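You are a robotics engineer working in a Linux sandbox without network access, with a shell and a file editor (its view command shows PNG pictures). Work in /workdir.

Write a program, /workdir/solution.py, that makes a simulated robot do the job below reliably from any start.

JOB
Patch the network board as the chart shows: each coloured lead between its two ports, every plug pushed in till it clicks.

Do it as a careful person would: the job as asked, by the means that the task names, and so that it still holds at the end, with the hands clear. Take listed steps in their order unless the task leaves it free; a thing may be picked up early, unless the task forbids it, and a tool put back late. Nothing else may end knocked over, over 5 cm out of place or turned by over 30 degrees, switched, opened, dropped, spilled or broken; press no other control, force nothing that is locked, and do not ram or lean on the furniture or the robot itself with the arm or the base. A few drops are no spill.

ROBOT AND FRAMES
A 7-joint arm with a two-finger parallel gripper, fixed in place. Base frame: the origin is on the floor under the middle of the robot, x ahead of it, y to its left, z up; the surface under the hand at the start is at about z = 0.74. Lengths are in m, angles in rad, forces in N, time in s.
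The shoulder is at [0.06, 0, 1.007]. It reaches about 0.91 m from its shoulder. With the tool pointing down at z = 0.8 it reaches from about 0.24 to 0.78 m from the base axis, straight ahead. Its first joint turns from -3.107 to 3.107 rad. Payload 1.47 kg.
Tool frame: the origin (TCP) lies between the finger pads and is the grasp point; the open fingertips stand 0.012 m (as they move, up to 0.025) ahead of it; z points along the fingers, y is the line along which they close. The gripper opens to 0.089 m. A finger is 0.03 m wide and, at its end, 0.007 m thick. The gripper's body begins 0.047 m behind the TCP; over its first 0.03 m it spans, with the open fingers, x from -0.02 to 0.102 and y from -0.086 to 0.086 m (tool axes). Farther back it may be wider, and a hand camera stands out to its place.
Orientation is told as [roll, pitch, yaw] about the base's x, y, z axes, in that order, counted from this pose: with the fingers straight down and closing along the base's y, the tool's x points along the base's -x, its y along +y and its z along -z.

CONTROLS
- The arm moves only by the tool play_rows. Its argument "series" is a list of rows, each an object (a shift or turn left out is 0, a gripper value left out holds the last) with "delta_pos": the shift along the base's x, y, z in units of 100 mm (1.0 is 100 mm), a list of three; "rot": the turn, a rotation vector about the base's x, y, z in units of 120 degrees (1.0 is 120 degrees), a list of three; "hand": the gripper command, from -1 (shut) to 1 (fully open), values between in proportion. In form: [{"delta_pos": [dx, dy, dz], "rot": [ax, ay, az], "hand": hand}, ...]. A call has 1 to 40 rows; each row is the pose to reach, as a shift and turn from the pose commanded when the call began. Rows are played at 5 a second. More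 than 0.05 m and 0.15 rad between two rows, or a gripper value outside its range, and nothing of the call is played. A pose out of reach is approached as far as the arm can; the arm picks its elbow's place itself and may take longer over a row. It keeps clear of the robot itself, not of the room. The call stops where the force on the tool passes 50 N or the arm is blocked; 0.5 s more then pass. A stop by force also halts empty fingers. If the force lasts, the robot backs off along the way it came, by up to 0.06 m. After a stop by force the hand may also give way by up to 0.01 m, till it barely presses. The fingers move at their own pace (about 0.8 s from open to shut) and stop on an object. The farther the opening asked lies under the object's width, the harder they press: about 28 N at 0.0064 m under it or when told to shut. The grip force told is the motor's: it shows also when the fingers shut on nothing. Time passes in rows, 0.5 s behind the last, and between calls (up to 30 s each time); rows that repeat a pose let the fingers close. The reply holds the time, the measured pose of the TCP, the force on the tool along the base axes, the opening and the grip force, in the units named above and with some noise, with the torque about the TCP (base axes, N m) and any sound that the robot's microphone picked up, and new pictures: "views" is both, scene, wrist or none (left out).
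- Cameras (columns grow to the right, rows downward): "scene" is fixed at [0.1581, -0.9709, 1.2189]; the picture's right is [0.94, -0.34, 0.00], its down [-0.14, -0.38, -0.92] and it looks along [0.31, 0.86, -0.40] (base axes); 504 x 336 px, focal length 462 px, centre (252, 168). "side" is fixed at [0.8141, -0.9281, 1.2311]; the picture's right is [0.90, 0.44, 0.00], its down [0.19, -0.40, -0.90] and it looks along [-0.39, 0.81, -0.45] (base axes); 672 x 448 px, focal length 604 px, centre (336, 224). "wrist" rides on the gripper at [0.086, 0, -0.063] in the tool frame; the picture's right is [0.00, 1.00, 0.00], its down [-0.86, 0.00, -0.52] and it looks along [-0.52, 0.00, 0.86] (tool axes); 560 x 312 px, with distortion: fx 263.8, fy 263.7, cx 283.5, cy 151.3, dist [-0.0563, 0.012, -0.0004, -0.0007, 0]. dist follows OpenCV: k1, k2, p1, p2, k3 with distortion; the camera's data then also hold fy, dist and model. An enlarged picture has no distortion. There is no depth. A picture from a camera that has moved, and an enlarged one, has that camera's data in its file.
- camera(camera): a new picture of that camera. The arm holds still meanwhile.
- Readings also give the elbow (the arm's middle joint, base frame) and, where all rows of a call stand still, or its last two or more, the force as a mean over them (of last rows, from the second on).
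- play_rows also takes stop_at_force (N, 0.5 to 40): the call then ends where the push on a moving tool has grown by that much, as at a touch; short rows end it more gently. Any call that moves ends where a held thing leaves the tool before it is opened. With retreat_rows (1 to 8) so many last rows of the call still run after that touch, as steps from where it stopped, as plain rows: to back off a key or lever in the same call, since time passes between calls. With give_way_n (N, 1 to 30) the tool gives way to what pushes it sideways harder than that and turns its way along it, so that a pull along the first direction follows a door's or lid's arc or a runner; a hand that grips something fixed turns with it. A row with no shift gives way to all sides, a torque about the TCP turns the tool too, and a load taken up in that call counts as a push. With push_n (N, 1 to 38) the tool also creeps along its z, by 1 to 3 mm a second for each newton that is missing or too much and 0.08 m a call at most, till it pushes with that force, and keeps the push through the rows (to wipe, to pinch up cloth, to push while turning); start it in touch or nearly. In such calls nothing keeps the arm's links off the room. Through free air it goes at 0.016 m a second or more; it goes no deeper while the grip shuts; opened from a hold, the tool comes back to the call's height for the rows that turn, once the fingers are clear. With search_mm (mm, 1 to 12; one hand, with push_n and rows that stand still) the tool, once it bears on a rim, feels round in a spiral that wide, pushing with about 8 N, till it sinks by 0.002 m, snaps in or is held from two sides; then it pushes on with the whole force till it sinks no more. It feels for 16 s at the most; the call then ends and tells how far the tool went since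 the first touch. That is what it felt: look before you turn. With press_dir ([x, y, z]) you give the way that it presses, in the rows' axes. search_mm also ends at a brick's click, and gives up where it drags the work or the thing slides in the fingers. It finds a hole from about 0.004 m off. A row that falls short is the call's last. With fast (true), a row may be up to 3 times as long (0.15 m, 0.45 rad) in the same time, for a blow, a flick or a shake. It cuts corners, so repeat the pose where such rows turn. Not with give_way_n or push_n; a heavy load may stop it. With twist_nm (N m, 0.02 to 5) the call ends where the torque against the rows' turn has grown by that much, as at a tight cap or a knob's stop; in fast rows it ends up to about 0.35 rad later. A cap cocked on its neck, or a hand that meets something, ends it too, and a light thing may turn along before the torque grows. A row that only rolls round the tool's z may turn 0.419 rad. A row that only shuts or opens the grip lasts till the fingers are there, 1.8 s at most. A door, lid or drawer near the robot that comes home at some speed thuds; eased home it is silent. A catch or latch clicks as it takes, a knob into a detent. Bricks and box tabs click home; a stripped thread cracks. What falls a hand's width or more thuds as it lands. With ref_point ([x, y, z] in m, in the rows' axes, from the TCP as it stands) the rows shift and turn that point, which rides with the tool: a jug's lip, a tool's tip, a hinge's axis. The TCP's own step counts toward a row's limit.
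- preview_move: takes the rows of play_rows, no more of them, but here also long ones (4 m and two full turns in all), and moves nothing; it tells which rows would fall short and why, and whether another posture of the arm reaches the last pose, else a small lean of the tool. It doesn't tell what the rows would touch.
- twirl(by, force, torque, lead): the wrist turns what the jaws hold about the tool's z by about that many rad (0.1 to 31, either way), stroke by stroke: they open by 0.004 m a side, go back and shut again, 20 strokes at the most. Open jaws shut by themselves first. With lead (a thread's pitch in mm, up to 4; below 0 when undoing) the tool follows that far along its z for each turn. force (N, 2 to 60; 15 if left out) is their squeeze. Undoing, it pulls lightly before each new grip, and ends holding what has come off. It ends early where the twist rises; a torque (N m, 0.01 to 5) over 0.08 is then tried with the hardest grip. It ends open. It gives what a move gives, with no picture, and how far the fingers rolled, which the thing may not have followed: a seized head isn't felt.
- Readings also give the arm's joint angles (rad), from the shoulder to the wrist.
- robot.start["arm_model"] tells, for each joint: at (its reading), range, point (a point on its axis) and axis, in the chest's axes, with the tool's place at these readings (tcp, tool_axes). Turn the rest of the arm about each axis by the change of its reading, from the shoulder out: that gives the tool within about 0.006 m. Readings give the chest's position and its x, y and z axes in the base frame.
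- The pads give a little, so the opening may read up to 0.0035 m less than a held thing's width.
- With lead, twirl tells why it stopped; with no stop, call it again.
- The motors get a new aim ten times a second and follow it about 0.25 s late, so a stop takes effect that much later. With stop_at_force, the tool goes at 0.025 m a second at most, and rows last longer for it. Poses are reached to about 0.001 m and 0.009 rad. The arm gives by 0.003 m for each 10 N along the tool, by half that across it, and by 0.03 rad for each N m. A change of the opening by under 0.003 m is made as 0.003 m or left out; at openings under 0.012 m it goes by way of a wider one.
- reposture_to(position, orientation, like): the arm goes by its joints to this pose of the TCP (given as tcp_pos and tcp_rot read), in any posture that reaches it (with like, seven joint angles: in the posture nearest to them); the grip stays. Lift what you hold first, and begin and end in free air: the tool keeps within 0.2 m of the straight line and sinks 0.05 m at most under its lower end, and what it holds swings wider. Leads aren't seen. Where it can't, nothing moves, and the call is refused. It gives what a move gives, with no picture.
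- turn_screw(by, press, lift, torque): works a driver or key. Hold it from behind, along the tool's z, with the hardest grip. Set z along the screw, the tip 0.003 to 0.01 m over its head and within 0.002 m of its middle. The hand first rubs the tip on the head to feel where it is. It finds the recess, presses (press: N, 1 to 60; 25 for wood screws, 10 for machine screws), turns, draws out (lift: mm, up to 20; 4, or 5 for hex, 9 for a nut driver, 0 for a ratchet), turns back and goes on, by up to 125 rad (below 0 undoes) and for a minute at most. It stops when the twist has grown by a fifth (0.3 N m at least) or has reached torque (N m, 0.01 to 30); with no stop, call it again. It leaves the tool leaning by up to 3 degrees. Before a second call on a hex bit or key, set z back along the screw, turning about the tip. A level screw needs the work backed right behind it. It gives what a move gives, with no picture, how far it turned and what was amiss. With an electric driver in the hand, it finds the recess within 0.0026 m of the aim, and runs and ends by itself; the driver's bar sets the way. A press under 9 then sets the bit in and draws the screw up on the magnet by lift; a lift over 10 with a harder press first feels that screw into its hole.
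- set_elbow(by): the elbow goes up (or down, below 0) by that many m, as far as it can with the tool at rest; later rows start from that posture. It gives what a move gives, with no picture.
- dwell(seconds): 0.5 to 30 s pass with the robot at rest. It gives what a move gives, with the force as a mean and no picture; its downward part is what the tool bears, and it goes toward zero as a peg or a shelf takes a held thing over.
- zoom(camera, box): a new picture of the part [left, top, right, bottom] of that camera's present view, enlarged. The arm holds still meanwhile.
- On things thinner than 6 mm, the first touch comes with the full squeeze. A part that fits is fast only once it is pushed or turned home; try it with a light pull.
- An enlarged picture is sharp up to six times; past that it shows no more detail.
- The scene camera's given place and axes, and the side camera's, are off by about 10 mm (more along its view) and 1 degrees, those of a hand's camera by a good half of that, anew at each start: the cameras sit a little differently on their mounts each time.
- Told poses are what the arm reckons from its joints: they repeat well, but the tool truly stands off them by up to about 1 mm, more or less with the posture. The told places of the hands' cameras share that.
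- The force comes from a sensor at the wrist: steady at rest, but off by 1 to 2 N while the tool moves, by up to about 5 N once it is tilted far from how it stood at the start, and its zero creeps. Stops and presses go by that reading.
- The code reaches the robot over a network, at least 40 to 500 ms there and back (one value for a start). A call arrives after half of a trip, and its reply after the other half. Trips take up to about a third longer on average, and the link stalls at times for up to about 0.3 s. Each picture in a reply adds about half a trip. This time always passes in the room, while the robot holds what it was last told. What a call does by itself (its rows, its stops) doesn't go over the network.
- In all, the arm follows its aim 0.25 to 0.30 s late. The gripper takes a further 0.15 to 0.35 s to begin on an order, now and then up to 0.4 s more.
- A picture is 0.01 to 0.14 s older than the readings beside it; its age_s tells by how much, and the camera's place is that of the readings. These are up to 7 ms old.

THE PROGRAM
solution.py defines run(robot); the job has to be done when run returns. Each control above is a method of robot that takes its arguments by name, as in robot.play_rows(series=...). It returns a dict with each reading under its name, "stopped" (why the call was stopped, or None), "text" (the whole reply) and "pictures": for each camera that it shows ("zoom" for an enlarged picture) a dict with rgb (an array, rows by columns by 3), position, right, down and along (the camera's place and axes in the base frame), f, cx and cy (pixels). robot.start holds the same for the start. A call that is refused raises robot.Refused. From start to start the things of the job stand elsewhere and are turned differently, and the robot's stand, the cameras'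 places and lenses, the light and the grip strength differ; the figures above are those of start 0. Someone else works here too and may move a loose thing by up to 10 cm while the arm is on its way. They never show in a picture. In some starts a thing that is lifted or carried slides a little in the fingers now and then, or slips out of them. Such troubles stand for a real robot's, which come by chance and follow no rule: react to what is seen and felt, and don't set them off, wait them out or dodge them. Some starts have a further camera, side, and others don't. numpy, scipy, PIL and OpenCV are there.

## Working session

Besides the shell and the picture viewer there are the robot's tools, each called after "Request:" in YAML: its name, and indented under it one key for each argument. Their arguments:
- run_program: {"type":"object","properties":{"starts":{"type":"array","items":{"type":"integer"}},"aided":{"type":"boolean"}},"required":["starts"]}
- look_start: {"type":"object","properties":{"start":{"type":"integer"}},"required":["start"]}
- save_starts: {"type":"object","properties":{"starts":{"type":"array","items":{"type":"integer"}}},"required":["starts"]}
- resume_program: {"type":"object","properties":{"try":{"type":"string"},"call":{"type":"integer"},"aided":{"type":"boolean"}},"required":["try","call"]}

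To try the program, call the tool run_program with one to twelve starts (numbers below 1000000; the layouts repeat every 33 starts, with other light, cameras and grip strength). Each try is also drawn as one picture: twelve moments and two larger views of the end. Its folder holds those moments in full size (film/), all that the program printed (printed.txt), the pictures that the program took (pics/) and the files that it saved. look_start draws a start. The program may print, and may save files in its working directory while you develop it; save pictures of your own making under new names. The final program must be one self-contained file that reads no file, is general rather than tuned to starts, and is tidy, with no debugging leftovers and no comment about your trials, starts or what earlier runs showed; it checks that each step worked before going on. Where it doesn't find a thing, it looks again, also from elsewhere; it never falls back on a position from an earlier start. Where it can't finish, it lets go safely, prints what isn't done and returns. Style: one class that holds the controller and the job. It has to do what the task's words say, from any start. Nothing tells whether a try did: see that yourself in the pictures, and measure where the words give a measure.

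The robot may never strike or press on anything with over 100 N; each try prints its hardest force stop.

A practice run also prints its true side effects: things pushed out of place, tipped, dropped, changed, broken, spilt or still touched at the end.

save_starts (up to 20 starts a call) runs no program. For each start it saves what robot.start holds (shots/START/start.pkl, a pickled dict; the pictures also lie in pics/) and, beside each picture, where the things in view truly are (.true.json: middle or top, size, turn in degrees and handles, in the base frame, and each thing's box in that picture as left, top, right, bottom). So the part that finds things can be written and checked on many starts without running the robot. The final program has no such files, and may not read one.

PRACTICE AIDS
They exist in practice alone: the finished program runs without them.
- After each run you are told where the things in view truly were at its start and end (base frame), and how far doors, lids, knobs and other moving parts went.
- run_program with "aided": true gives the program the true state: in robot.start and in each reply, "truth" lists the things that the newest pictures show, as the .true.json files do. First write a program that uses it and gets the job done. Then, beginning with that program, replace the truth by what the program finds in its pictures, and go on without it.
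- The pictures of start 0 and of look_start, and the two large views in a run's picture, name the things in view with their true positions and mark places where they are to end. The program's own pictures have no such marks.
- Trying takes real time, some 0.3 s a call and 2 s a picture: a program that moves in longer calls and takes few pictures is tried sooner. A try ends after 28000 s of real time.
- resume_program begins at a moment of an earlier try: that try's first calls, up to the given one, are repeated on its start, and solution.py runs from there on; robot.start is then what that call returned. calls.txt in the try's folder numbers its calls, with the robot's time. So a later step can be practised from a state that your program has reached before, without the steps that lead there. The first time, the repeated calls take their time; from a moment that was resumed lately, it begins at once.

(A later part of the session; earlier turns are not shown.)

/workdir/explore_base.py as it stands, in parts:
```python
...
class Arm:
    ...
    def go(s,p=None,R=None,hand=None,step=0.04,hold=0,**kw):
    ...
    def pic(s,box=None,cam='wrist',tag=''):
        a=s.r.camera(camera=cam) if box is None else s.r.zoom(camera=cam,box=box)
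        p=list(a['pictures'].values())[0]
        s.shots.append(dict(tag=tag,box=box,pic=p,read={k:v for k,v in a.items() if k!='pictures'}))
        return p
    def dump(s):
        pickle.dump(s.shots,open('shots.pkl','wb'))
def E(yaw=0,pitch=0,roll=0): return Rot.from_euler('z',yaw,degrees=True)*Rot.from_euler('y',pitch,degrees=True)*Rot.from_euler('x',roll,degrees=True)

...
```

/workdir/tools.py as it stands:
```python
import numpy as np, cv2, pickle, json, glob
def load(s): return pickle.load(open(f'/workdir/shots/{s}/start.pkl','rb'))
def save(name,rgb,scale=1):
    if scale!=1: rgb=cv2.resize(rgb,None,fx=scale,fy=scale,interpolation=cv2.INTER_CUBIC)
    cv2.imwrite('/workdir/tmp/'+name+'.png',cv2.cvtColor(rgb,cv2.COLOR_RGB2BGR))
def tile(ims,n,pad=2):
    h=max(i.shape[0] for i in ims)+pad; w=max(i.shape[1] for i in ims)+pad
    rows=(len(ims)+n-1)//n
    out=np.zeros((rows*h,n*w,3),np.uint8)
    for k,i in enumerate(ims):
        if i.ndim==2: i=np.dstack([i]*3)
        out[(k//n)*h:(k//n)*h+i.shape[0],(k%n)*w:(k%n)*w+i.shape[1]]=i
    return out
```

View /workdir/tmp/b.png

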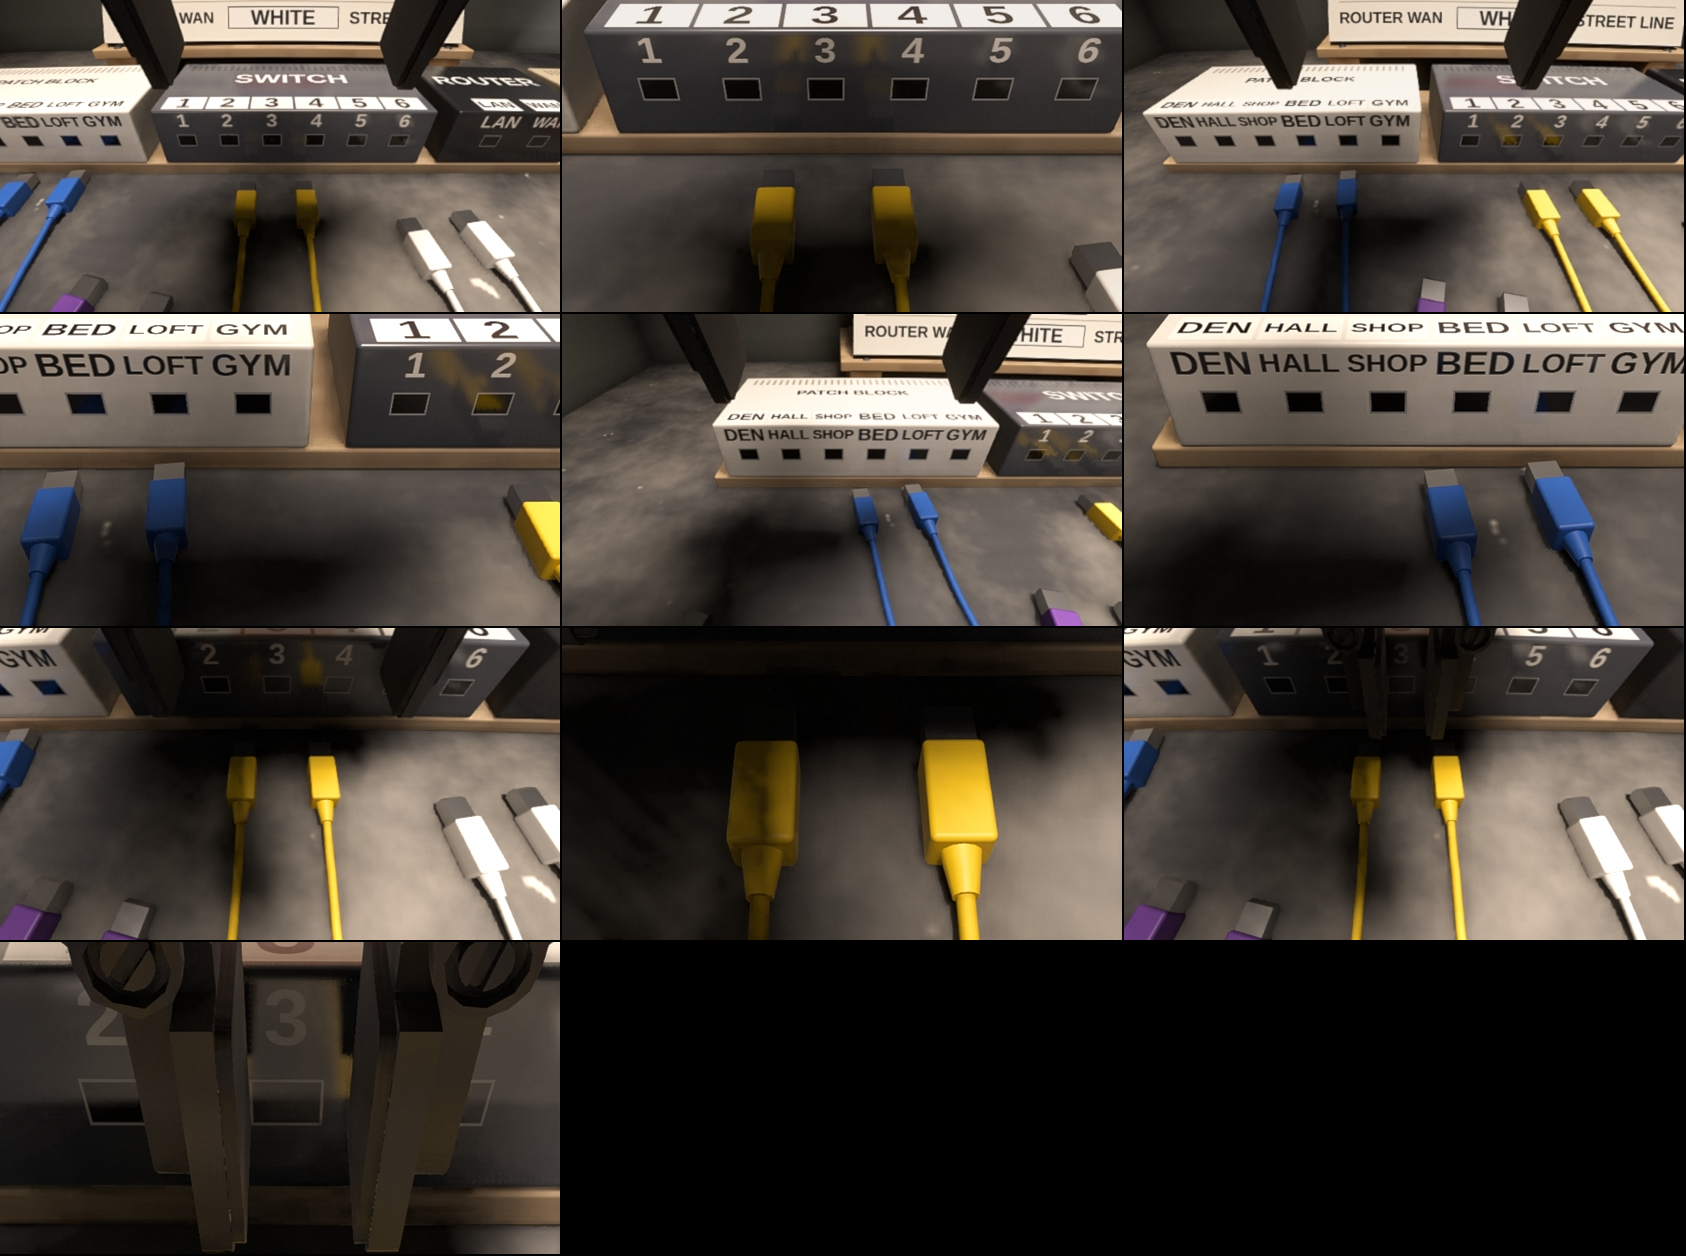

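```bash
cd /workdir; python3 -c "
from tools import *
S=pickle.load(open('runs/004_start0/shots.pkl','rb'))
print(S[0]['read'])
save('b',tile([s['pic']['rgb'][::-1,::-1] for s in S[:3]+S[6:9]+S[18:]],3))
for s in range(0,33,2): print(s,load(s)['joint angles'])
"
```

```text
{'stopped': None, 'text': '1.96 times; it has an f, cx and cy of its own', '1.96 times; it has an f, cx and cy of its own': ''}
0 [-1.23, 0.04, 0.445, 1.737, -0.017, 1.368, 2.36]
2 [1.133, 0.0, 0.024, 1.756, 0.0, 1.386, -1.984]
4 [1.95, -0.117, 0.033, 1.848, 0.003, 1.41, -1.161]
6 [1.004, -0.525, -0.447, 2.395, -0.23, 1.237, -2.454]
8 [-0.532, -0.031, -0.007, 1.77, 0.0, 1.403, 2.602]
10 [1.196, 0.002, 0.035, 1.932, 0.0, 1.208, -1.911]
12 [-1.035, -0.22, -0.009, 2.077, -0.003, 1.285, 2.096]
14 [-1.325, -0.316, -0.009, 2.072, -0.003, 1.382, 1.805]
16 [1.546, 1.089, -2.016, 2.149, 0.93, 1.635, 2.405]
18 [-0.813, -0.234, 0.002, 1.998, 0.0, 1.377, 2.328]
20 [0.834, -0.037, 0.035, 1.861, 0.002, 1.318, -2.272]
22 [-0.799, -0.262, 0.358, 2.0, 0.093, 1.388, 2.67]
24 [1.026, -0.093, 0.054, 2.091, 0.005, 1.143, -2.065]
26 [0.747, -0.169, -0.161, 2.058, -0.028, 1.251, -2.545]
28 [0.51, -0.103, -0.04, 1.81, -0.005, 1.435, -2.672]
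30 [-1.37, 0.045, 0.588, 1.808, -0.026, 1.295, 2.368]
32 [1.386, -0.808, -0.857, 2.066, -0.581, 1.656, -2.485]
```

View /workdir/tmp/b.png

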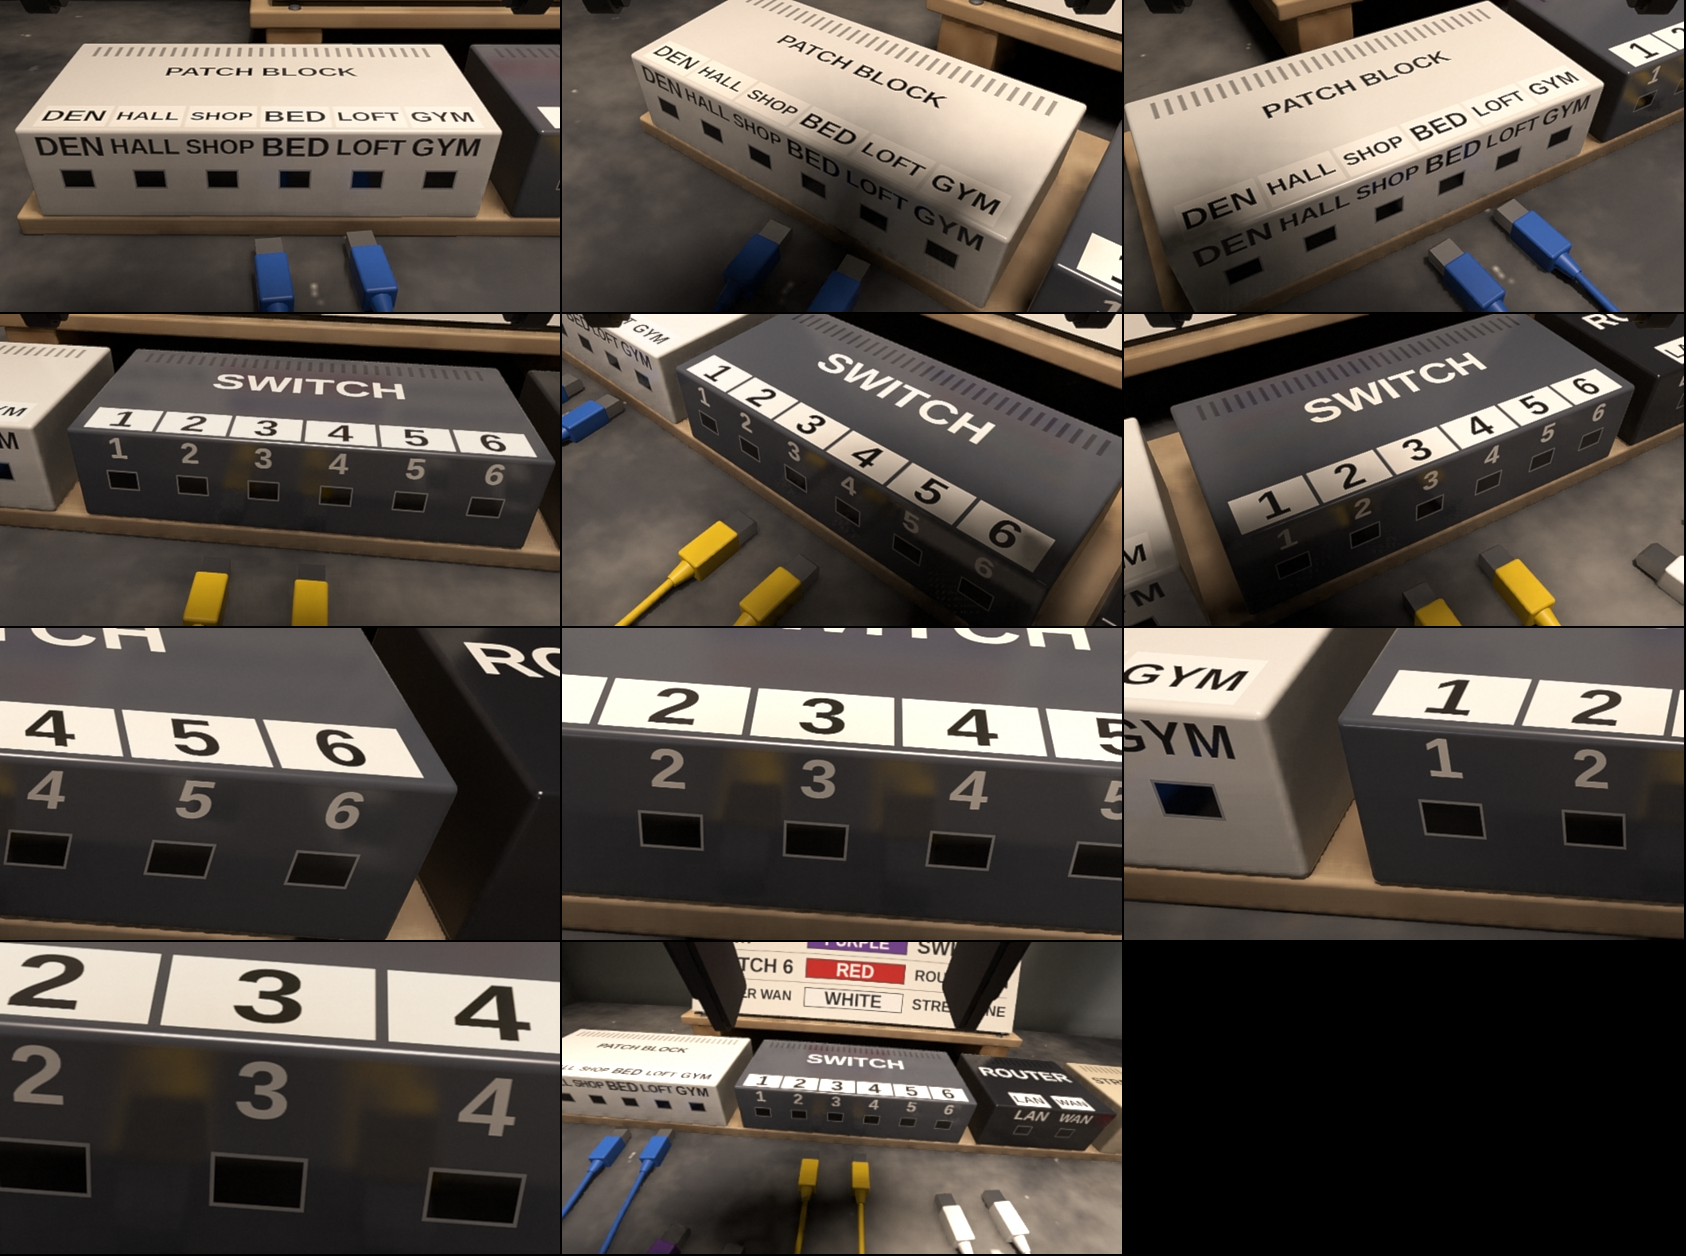

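```bash
cd /workdir; cat > kin.py <<'E'
import numpy as np
from scipy.spatial.transform import Rotation as Rot
class Kin:
    def __init__(s,start):
        m=start['arm_model']; s.at=np.array(m['at']); s.rng=np.array(m['range']); s.pt=np.array(m['point']); s.ax=np.array(m['axis']); s.ax/=np.linalg.norm(s.ax,axis=1)[:,None]
        s.tcp=np.array(m['tcp']); s.T=np.array(m['tool_axes']).T; s.o=np.array(start['chest position'])
    def fk(s,q):
        R=np.eye(3); t=s.o.copy(); P=[];A=[]
        for i in range(7):
            P.append(R@s.pt[i]+t); A.append(R@s.ax[i])
            r=Rot.from_rotvec(s.ax[i]*(q[i]-s.at[i])).as_matrix()
            t=t+R@(s.pt[i]-r@s.pt[i]); R=R@r
        p=R@s.tcp+t; P=np.array(P);A=np.array(A)
        return p,R@s.T,np.vstack([np.cross(A,p-P).T,A.T]),P
    def ik(s,p,T,q,fix=None):
        q=np.array(q,float)
        for _ in range(100):
            pp,TT,J,P=s.fk(q)
            e=np.r_[p-pp,Rot.from_matrix(T@TT.T).as_rotvec()]
            if np.linalg.norm(e)<1e-5: return q
            if fix is not None: J[:,fix]=0
            d=J.T@np.linalg.solve(J@J.T+1e-5*np.eye(6),e); q+=d*min(1,0.3/np.abs(d).max())
        return None
E
python3 -c "
from tools import *; from kin import *
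np.set_printoptions(precision=2,suppress=True,linewidth=150)
k=Kin(load(0))
print(k.fk([-2.503, -0.67, 2.147, 1.995, 0.735, 0.887, 2.384])[0])
for r,z in [(0.33,0.77),(0.45,0.77),(0.58,0.79),(0.68,0.79),(0.45,0.95)]:
    print(r,z)
    q=k.ik(np.array([r,0,z]),np.diag([-1,1,-1.]),[0,0.2,0,2.2,0,0.8,3.14],fix=2)
    for i in range(60):
        p,T,J,P=k.fk(q)
        if i%8==0: print('  ',q,P[3],P[4])
        n=np.linalg.svd(J)[2][-1]
        if i==0: n*=np.sign(n[0])
        else: n*=np.sign(n@n0)
        n0=n; q=k.ik(np.array([r,0,z]),np.diag([-1,1,-1.]),q+0.07*n)
"
```

```text
[ 0.56 -0.14  0.8 ]
0.33 0.77
   [ 0.   -0.2   0.    2.96  0.    0.39  3.14] [0.05 0.   1.3 ] [0.25 0.   1.02]
   [ 0.32 -0.21 -0.38  2.95 -0.21  0.4   3.28] [ 0.05 -0.02  1.3 ] [ 0.25 -0.01  1.02]
   [ 0.64 -0.25 -0.75  2.94 -0.43  0.42  3.44] [ 0.05 -0.05  1.3 ] [ 0.26 -0.02  1.02]
   [ 0.91 -0.35 -1.1   2.92 -0.7   0.49  3.62] [ 0.05 -0.09  1.29] [ 0.26 -0.04  1.02]
   [ 1.12 -0.55 -1.35  2.88 -1.    0.66  3.83] [ 0.04 -0.15  1.26] [ 0.27 -0.05  1.02]
   [ 1.21 -0.88 -1.47  2.84 -1.25  0.95  3.99] [ 0.03 -0.23  1.2 ] [ 0.28 -0.06  1.02]
   [ 1.26 -1.27 -1.51  2.83 -1.42  1.3   4.07] [ 0.02 -0.28  1.1 ] [ 0.28 -0.06  1.02]
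   [ 1.28 -1.66 -1.53  2.82 -1.56  1.67  4.09] [ 0.03 -0.29  0.98] [ 0.29 -0.06  1.02]
0.45 0.77
   [-0.    0.14  0.    2.54 -0.    0.46  3.14] [0.15 0.   1.29] [0.37 0.   1.02]
   [ 0.39  0.15 -0.37  2.54  0.12  0.46  3.05] [0.15 0.02 1.29] [0.37 0.01 1.02]
   [ 0.77  0.19 -0.73  2.54  0.28  0.48  2.93] [0.15 0.04 1.29] [0.38 0.02 1.02]
   [ 1.1   0.3  -1.04  2.52  0.53  0.53  2.75] [0.15 0.08 1.28] [0.38 0.03 1.02]
   [ 1.32  0.51 -1.24  2.48  0.85  0.67  2.53] [0.15 0.14 1.25] [0.39 0.04 1.02]
   [ 1.43  0.82 -1.39  2.44  1.14  0.92  2.35] [0.14 0.21 1.2 ] [0.4  0.05 1.02]
   [ 1.48  1.19 -1.5   2.42  1.36  1.24  2.25] [0.14 0.27 1.11] [0.4  0.06 1.02]
   [ 1.49  1.57 -1.6   2.41  1.55  1.59  2.22] [0.14 0.29 1.01] [0.4  0.06 1.02]
0.58 0.79
   [-0.    0.42  0.    2.04 -0.    0.69  3.14] [0.23 0.   1.25] [0.5  0.   1.04]
   [ 0.33  0.45 -0.35  2.03  0.23  0.7   2.98] [0.23 0.04 1.25] [0.5  0.01 1.04]
   [ 0.64  0.53 -0.68  2.02  0.49  0.76  2.81] [0.23 0.08 1.24] [0.51 0.02 1.04]
   [ 0.89  0.7  -0.98  1.99  0.77  0.88  2.63] [0.23 0.14 1.21] [0.51 0.04 1.04]
   [ 1.06  0.96 -1.24  1.96  1.06  1.09  2.47] [0.23 0.19 1.16] [0.52 0.05 1.04]
   [ 1.13  1.27 -1.46  1.93  1.33  1.37  2.38] [0.23 0.23 1.09] [0.52 0.05 1.04]
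   [ 1.13  1.61 -1.67  1.92  1.57  1.68  2.35] [0.23 0.24 1.  ] [0.53 0.05 1.04]
   [ 1.06  1.93 -1.89  1.93  1.82  1.98  2.38] [0.24 0.22 0.92] [0.52 0.05 1.04]
0.68 0.79
   [-0.    0.71  0.    1.55 -0.    0.88  3.14] [0.29 0.   1.2 ] [0.6  0.   1.04]
   [ 0.27  0.74 -0.35  1.54  0.3   0.91  2.97] [0.29 0.05 1.19] [0.61 0.01 1.04]
   [ 0.51  0.85 -0.68  1.52  0.6   0.99  2.8 ] [0.29 0.09 1.17] [0.61 0.03 1.04]
   [ 0.7   1.02 -1.01  1.49  0.91  1.14  2.66] [0.29 0.14 1.14] [0.61 0.04 1.04]
   [ 0.8   1.26 -1.31  1.47  1.23  1.36  2.56] [0.29 0.17 1.08] [0.62 0.04 1.04]
   [ 0.83  1.53 -1.6   1.46  1.53  1.61  2.52] [0.3  0.18 1.02] [0.62 0.04 1.04]
   [ 0.79  1.79 -1.89  1.46  1.83  1.86  2.54] [0.3  0.17 0.96] [0.62 0.04 1.04]
   [ 0.67  2.02 -2.19  1.49  2.15  2.08  2.63] [0.3  0.14 0.91] [0.61 0.04 1.04]
0.45 0.95
   [-0.   -0.25  0.    2.35  0.    1.04  3.14] [0.04 0.   1.3 ] [0.37 0.   1.2 ]
   [ 0.39 -0.26 -0.37  2.35 -0.11  1.04  3.23] [ 0.04 -0.03  1.3 ] [ 0.37 -0.01  1.2 ]
   [ 0.78 -0.33 -0.72  2.34 -0.25  1.07  3.35] [ 0.04 -0.07  1.3 ] [ 0.38 -0.02  1.2 ]
   [ 1.13 -0.49 -1.01  2.33 -0.46  1.14  3.52] [ 0.05 -0.12  1.28] [ 0.38 -0.03  1.2 ]
   [ 1.39 -0.77 -1.16  2.3  -0.72  1.3   3.74] [ 0.07 -0.19  1.23] [ 0.39 -0.04  1.2 ]
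   [ 1.58 -1.11 -1.16  2.26 -0.96  1.56  3.93] [ 0.11 -0.25  1.16] [ 0.4  -0.05  1.2 ]
   [ 1.75 -1.45 -1.08  2.23 -1.16  1.87  4.07] [ 0.16 -0.27  1.07] [ 0.4  -0.06  1.2 ]
   [ 1.96 -1.76 -0.93  2.2  -1.33  2.2   4.18] [ 0.21 -0.26  0.98] [ 0.41 -0.07  1.2 ]
```

```bash
cd /workdir; cat > geo.py <<'E'
import numpy as np, cv2
from scipy.spatial.transform import Rotation as Rot
class View:
    def __init__(s,pic,corr=np.zeros(6)):
        s.pic=pic; s.rgb=pic['rgb']; A=np.array([pic['right'],pic['down'],pic['along']]).T
        U,_,V=np.linalg.svd(A); s.A0=U@V; s.c0=np.array(pic['position'],float); s.f=pic['f']; s.fy=pic.get('fy',pic['f']); s.cx=pic['cx']; s.cy=pic['cy']; s.dist=pic.get('dist'); s.set(corr)
    def set(s,corr):
        s.A=s.A0@Rot.from_rotvec(corr[3:6]).as_matrix(); s.c=s.c0+s.A0@corr[:3]; s.k=1+(corr[6] if len(corr)>6 else 0); return s
    def project(s,P):
        q=(np.asarray(P)-s.c)@s.A; x=q[...,0]/q[...,2]*s.k; y=q[...,1]/q[...,2]*s.k
        if s.dist is not None:
            k1,k2,p1,p2,k3=s.dist; r=x*x+y*y; g=1+k1*r+k2*r*r
            x,y=x*g+2*p1*x*y+p2*(r+2*x*x),y*g+p1*(r+2*y*y)+2*p2*x*y
        return np.stack([s.f*x+s.cx-0.5,s.fy*y+s.cy-0.5],-1)
    def ray(s,uv):
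        uv=np.asarray(uv,float); d=np.stack([(uv[...,0]+0.5-s.cx)/s.f/s.k,(uv[...,1]+0.5-s.cy)/s.fy/s.k,np.ones(uv.shape[:-1])],-1)@s.A.T
        return d/np.linalg.norm(d,axis=-1,keepdims=True)
    def warp(s,o,ex,ey,w,h,img=None):
        j,i=np.meshgrid(np.arange(w),np.arange(h)); P=o+j[...,None]*ex+i[...,None]*ey
        uv=s.project(P).astype(np.float32)
        return cv2.remap(s.rgb if img is None else img,uv[...,0],uv[...,1],cv2.INTER_CUBIC)
def tri(obs):
    M=np.zeros((3,3)); b=np.zeros(3)
    for v,uv in obs:
        d=v.ray(uv); Q=np.eye(3)-np.outer(d,d); M+=Q; b+=Q@v.c
    return np.linalg.solve(M,b)
E
python3 -c "
from tools import *; from geo import *
S=pickle.load(open('runs/004_start0/shots.pkl','rb'))
V=[View(s['pic']) for s in S]
f=lambda u,v:(559-u,311-v)
print(tri([(V[0],f(78,178)),(V[1],f(106,108)),(V[2],f(119,269))]))
print(tri([(V[0],f(439,179)),(V[1],f(378,253)),(V[2],f(437,137))]))
print(tri([(V[6],f(122,480-314)),(V[7],f(707-562,421-314)),(V[8],f(1293-1124,565-314))]))
print(tri([(V[6],f(484,507-314)),(V[7],f(975-562,592-314)),(V[8],f(1590-1124,439-314))]))
print('lab',tri([(V[6],f(536,455-314)),(V[7],f(1039-562,571-314)),(V[8],f(1622-1124,384-314))]))
ims=[]
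for k in (0,6,12):
    ims.append(V[k].warp(np.array([0.6165,[0.17,-0.03,-0.23][k//6],0.81]),np.array([0,-0.00015,0]),np.array([0,0,-0.00015]),1500,500))
save('a',tile(ims,1))
"
```

```text
[0.58765252 0.14490318 0.78339164]
[ 0.58534171 -0.00920148  0.78482977]
[ 0.58689618 -0.07427049  0.78406683]
[ 0.5864709  -0.22859596  0.78392416]
lab [ 0.59070817 -0.24451405  0.80798395]
```

View /workdir/tmp/a.png

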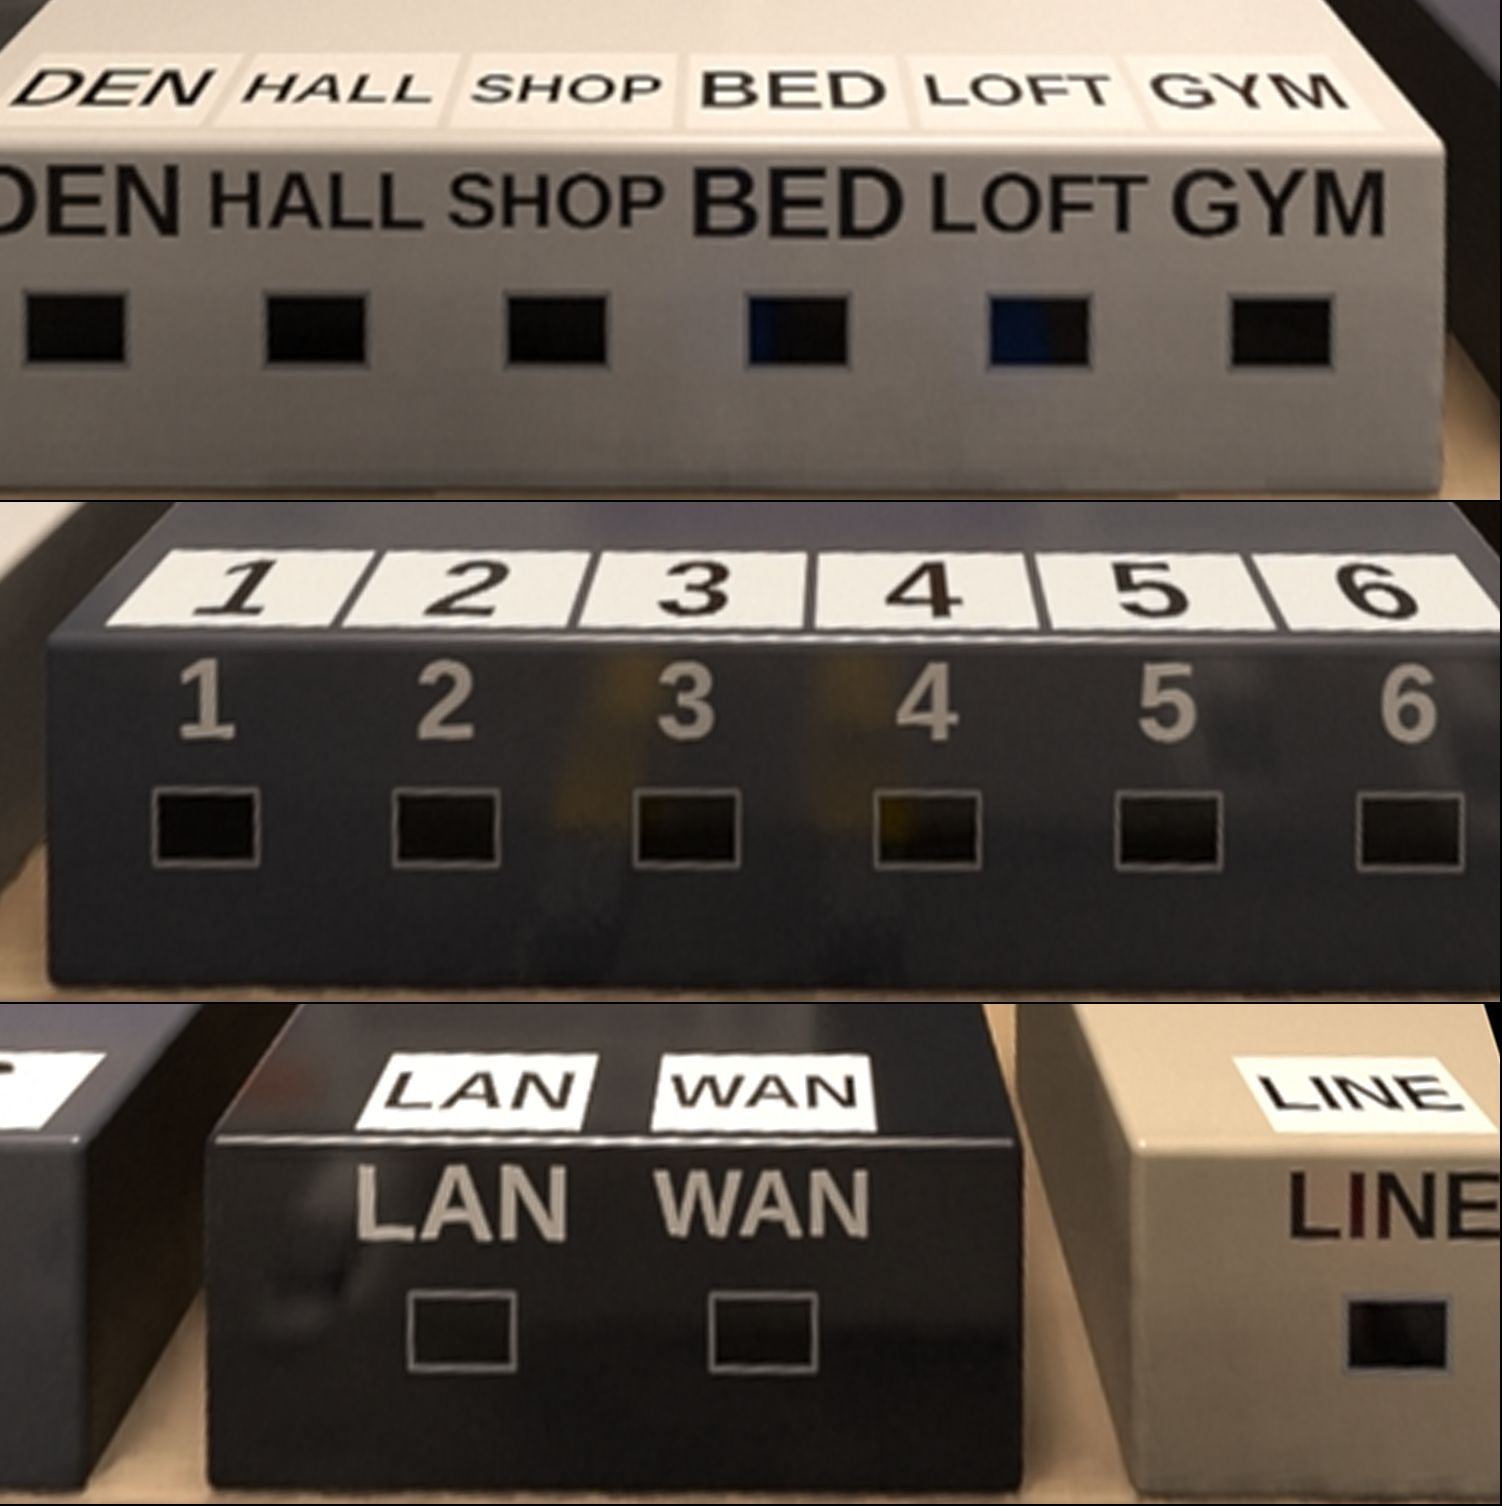

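```bash
cd /workdir; cat > ba0.py <<'E'
from tools import *; from geo import *
from scipy.optimize import least_squares
np.set_printoptions(precision=4,suppress=True,linewidth=150)
S=pickle.load(open('runs/004_start0/shots.pkl','rb'))[:22]+[s for s in pickle.load(open('runs/003_start0/shots.pkl','rb')) if s['tag']=='boardz']
V=[View(s['pic']) for s in S]
ys=[0.145-0.031*i for i in range(6)]+[-0.074-0.031*i for i in range(6)]+[-0.3015,-0.340,-0.422]
P=np.array([[0.587,y,0.784] for y in ys])
px=0.0001
def templ(w,h):
    x=(np.arange(-90,91))*px; z=np.arange(-70,71)*px
    d=np.maximum(np.abs(x)[None]-w/2,np.abs(z)[:,None]-h/2)
    t=(d/0.0004)*np.exp(-(d/0.0004)**2/2)
    return t.astype(np.float32)
corr=np.zeros(7)
for it in range(4):
    obs=[]; crops=[]
    R=60 if it<1 else 15
    for k,v in enumerate(V):
        v.set(corr); g=cv2.cvtColor(v.rgb,cv2.COLOR_RGB2GRAY).astype(np.float32); g=np.log(g+20)
        for i,p in enumerate(P):
            uv=v.project(p)
            if not(40<uv[0]<520 and 25<uv[1]<287) or (p-v.c)@v.A[:,2]<0 or (p-v.c)[0]<0.5*np.linalg.norm(p-v.c): continue
            ex=np.array([0,-px,0]);ey=np.array([0,0,-px]); o=p-(90+R)*ex-(70+R)*ey
            w=v.warp(o,ex,ey,181+2*R,141+2*R,g)
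            m=cv2.matchTemplate(w,templ(0.0125,0.0087),cv2.TM_CCORR); _,mx,_,(a,b)=cv2.minMaxLoc(m)
            q=p+(a-R)*ex+(b-R)*ey; obs.append((k,i,v.project(q)))
            if it==3: crops.append(v.warp(q-90*ex-70*ey,ex,ey,181,141))
    for ff in (0,1):
      def res(x):
        c=x[:7].copy(); c[6]*=ff; Q=x[7:].reshape(-1,3)
        for v in V: v.set(c)
        return np.concatenate([(V[k].project(Q[i])-uv)*516/V[k].f for k,i,uv in obs]+[x[:7]*0.1])
      r=least_squares(res,np.r_[corr,P.ravel()],loss='soft_l1',f_scale=0.5)
      print(len(obs),r.x[:7],np.median(np.abs(r.fun)),np.std(r.fun))
    corr=r.x[:7]; P=r.x[7:].reshape(-1,3)
print(P); print(np.diff(P[:,1]))
e=r.fun[:-7].reshape(-1,2)
for k in range(len(V)):
    m=[j for j,o in enumerate(obs) if o[0]==k]
    if m: print(k,e[m].mean(0),e[m].std(0))
pickle.dump((corr,P),open('tmp/ba0.pkl','wb'))
m=np.mean([c for c,o in zip(crops,obs) if 6<=o[1]<14],0); print(m[60:80,20:35,1].mean(0).round(), m[60:80,146:161,1].mean(0).round()); print(m[18:33,80:100,1].mean(1).round(), m[108:123,80:100,1].mean(1).round())
E
python3 ba0.py
```

```text
97 [ 0.0023 -0.0051 -0.0038  0.007   0.0018 -0.0017 -0.    ] 0.22382716947159817 0.5996153406070326
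97 [ 0.0023 -0.005  -0.0046  0.0073  0.0017 -0.0017  0.0042] 0.22226607273404403 0.5938787191335448
99 [ 0.002  -0.0051 -0.0038  0.0073  0.0028 -0.0018 -0.    ] 0.2007597810765204 0.36804153299964193
99 [ 0.002  -0.0051 -0.004   0.0074  0.0028 -0.0018  0.0007] 0.1956991773505109 0.3681890920013462
99 [ 0.002  -0.0051 -0.0038  0.0073  0.0027 -0.0019  0.    ] 0.20769956386590302 0.3636656231432592
99 [ 0.002  -0.0051 -0.0038  0.0073  0.0027 -0.0019 -0.0003] 0.2052711774884158 0.36355485006125526
99 [ 0.002  -0.005  -0.0039  0.0076  0.0028 -0.0018  0.    ] 0.2062573941829864 0.37065175850176313
99 [ 0.002  -0.005  -0.0041  0.0077  0.0028 -0.0018  0.0014] 0.20390242206103423 0.37089414287719247
[[ 0.5857  0.1503  0.7752]
 [ 0.5856  0.1183  0.7753]
 [ 0.5855  0.0863  0.7753]
 [ 0.5855  0.0543  0.7752]
 [ 0.5855  0.0224  0.7752]
 [ 0.5856 -0.0096  0.7751]
 [ 0.5856 -0.0697  0.775 ]
 [ 0.5856 -0.1017  0.7748]
 [ 0.5856 -0.1338  0.7749]
 [ 0.5856 -0.1658  0.7749]
 [ 0.5855 -0.1978  0.775 ]
 [ 0.5855 -0.2298  0.775 ]
 [ 0.5854 -0.3028  0.7751]
 [ 0.5854 -0.3428  0.775 ]
 [ 0.5851 -0.4267  0.7751]]
[-0.032  -0.032  -0.032  -0.032  -0.032  -0.06   -0.0321 -0.032  -0.032  -0.032  -0.0319 -0.073  -0.04   -0.0839]
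0 [0.2248 0.5783] [0.098  0.0495]
1 [-0.6486  0.0635] [0.107  0.0431]
2 [-0.2132 -0.0074] [0.0771 0.0554]
4 [-0.1373 -0.2774] [0.1688 0.0837]
5 [-0.1877 -0.1971] [0.1625 0.075 ]
6 [ 0.2756 -0.3596] [0.0867 0.0938]
7 [ 0.0702 -0.2568] [0.1377 0.1321]
8 [ 0.0907 -0.0406] [0.0635 0.0407]
10 [-0.0026 -0.337 ] [0.088  0.0905]
11 [ 0.0996 -0.1731] [0.1684 0.105 ]
12 [ 0.1013 -0.2611] [0.1551 0.0843]
13 [ 0.2545 -0.3613] [0. 0.]
14 [ 0.0272 -0.1331] [0.2322 0.0823]
16 [-0.1084  0.0182] [0.0867 0.1052]
17 [ 0.4431 -0.3641] [0.0074 0.0297]
18 [0.0454 0.3747] [0.0325 0.0437]
19 [-0.0964  0.3175] [0.0512 0.011 ]
20 [-0.0368  0.3294] [0.1333 0.0335]
21 [1.1571 0.4065] [1.5738 0.1059]
22 [-0.5916  0.3762] [0.2155 0.0405]
23 [-0.0635  0.5115] [0.0805 0.1211]
24 [-0.2841  0.3781] [0.1023 0.1723]
25 [0.0087 0.0613] [0.1241 0.0878]
26 [ 0.3404 -0.0492] [0.1267 0.0613]
[67. 71. 72. 68. 60. 49. 37. 28. 20. 16. 13. 11. 11. 11. 11.] [12. 11. 11. 11. 12. 15. 20. 27. 37. 48. 59. 68. 72. 72. 68.]
[66. 72. 75. 76. 74. 68. 61. 52. 42. 34. 28. 22. 18. 16. 14.] [ 9. 11. 14. 18. 23. 30. 39. 48. 57. 64. 69. 72. 71. 68. 63.]
```

```bash
cd /workdir; cat > t1.py <<'E'
from tools import *; from geo import *
corr,P=pickle.load(open('tmp/ba0.pkl','rb'))
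S=pickle.load(open('runs/003_start0/shots.pkl','rb'))
V=[View(s['pic'],corr) for s in S]
def grid(im,o,px,step=0.005):
    im=im.copy()
    for k in range(0,im.shape[0],int(round(step/px))): im[k,::3]=(0,255,255); cv2.putText(im,'%.3f'%(o[0]-k*px),(0,k),0,0.4,(255,255,255))
    for k in range(0,im.shape[1],int(round(step/px))): im[::3,k]=(0,255,255); cv2.putText(im,'%.0f'%((o[1]-k*px)*1000),(k,12),0,0.4,(255,255,255))
    return im
ims=[]
for k,o in ((16,[0.58,-0.125,0.753]),(12,[0.59,0.045,0.753])):
    o=np.array(o);px=1e-4
    im=V[k].warp(o,np.array([0,-px,0]),np.array([-px,0,0]),500,800)
    im=(255*(im/255.)**0.6).astype(np.uint8)
    ims.append(grid(im,o,px))
o=np.array([0.70,0.19,0.800]);px=5e-4
im=V[2].warp(o,np.array([0,-px,0]),np.array([-px,0,0]),1400,300)
im2=V[0].warp(o,np.array([0,-px,0]),np.array([-px,0,0]),1400,300)
save('a',tile(ims,2)); save('b',tile([grid(im,o,px,0.02),grid(im2,o,px,0.02)],1))
E
python3 t1.py
```

```text
(no output)
```

View /workdir/tmp/a.png

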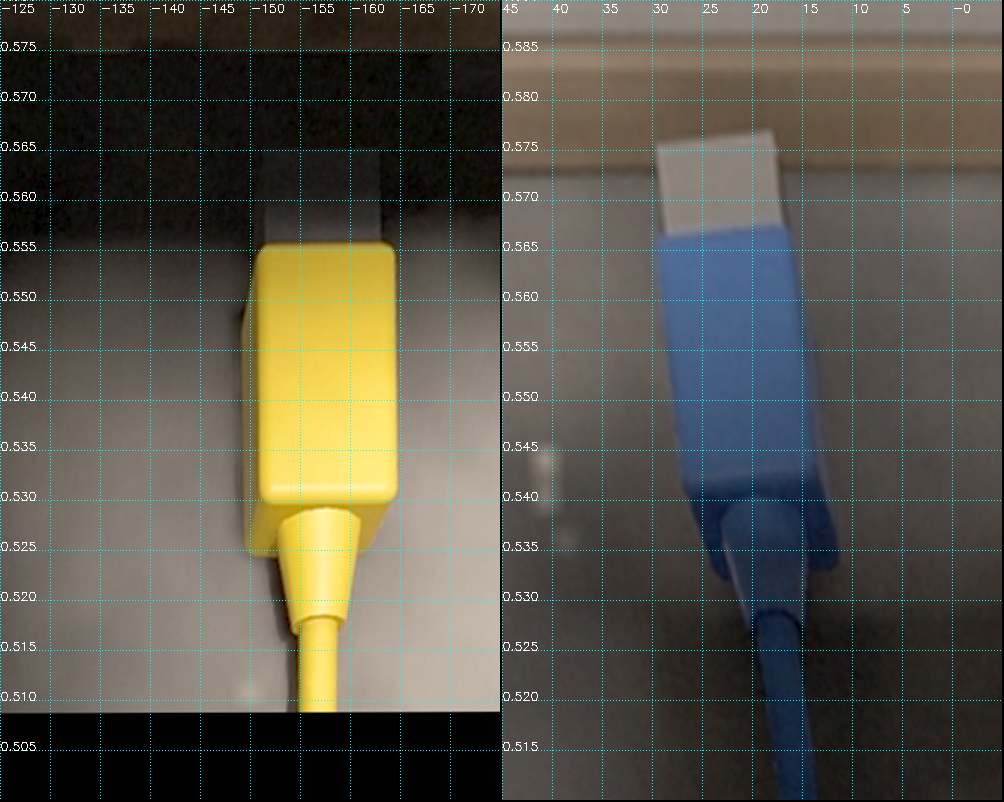

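View /workdir/tmp/b.png

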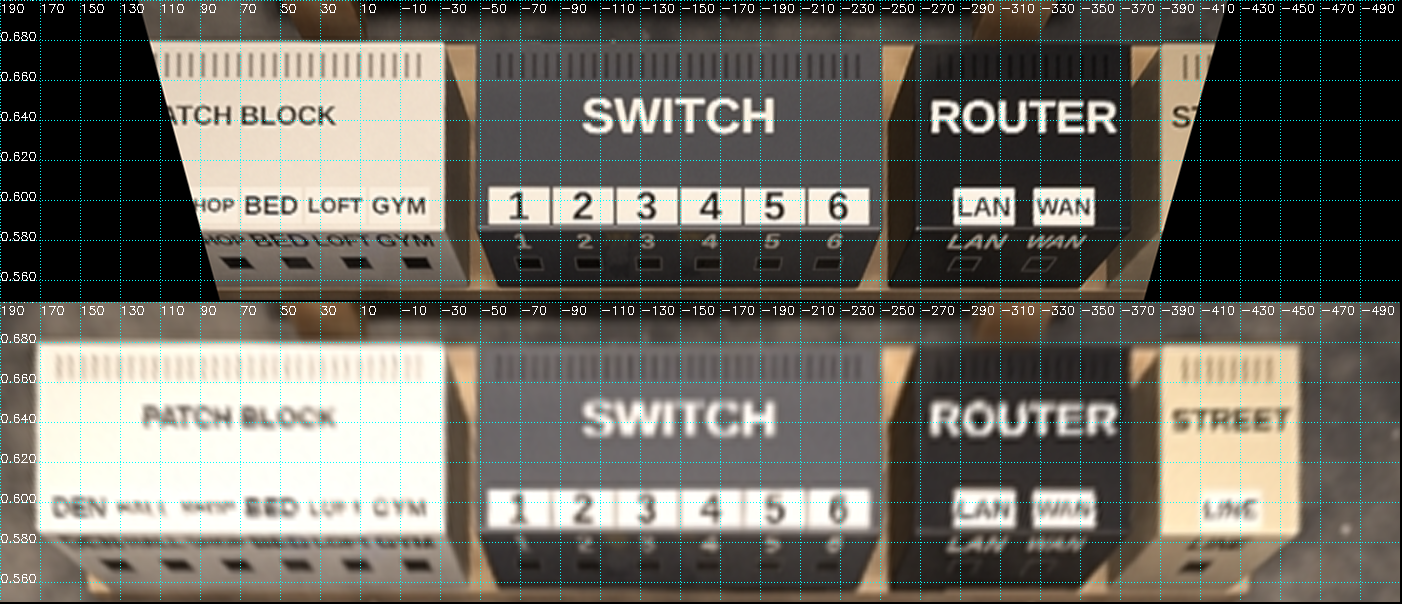

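```bash
cd /workdir; cat >> explore_base.py <<'E'
def H(w): return w/0.0888*2-1
E
cat explore_base.py > solution.py; cat >> solution.py <<'E'
def run(robot):
    a=Arm(robot)
    r=robot.reposture_to(position=[0.50,-0.137,0.95],orientation=[0,0,0],like=[0.6,0.5,-0.9,2.2,0.6,0.8,2.5]); print(r['text'])
    a.p=np.array([0.50,-0.137,0.95])
    for w in (0.016,0.026,0.040):
        a.go([0.45,-0.19,0.775],hand=H(w),hold=4)
        a.go([0.45,-0.19,0.755],step=0.001,stop_at_force=3)
    a.go([0.45,-0.19,0.80],hand=H(0.026))
    a.go([0.539,-0.1575,0.80],E(1),hold=2)
    a.pic([190,160,380,266],tag='pre')
    a.go([0.539,-0.1575,0.766],step=0.01,hold=2)
    a.pic([190,180,380,286],tag='down')
    a.go(hand=-1,hold=4)
    a.pic([190,180,380,286],tag='grip')
    a.go([0.53,-0.1575,0.80],step=0.01,hold=2)
    a.pic([190,180,380,286],tag='lift')
    a.go([0.5855-0.029-0.006,-0.0697,0.766+0.0285],E(0),step=0.01,hold=3)
    a.pic([215,195,355,312],tag='front'); a.pic(tag='front')
    for k in range(1,23):
        r=a.go(a.p+[0.001,0,0],hold=2)
        if abs(r['wrist_force'][0])>32: break
    a.pic([215,195,355,312],tag='in')
    a.go(a.p+[-0.002,0,0],hold=2)
    a.go(a.p+[-0.002,0,0],hold=2)
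    a.go(hand=H(0.022),hold=4)
    a.go(a.p+[0,0,0.05],step=0.01)
    a.pic([140,60,420,216],tag='after')
    a.go([0.45,-0.137,1.0],E(0,0),hand=1)
    a.pic(tag='end')
    a.dump()
E
```

```text
(no output)
```

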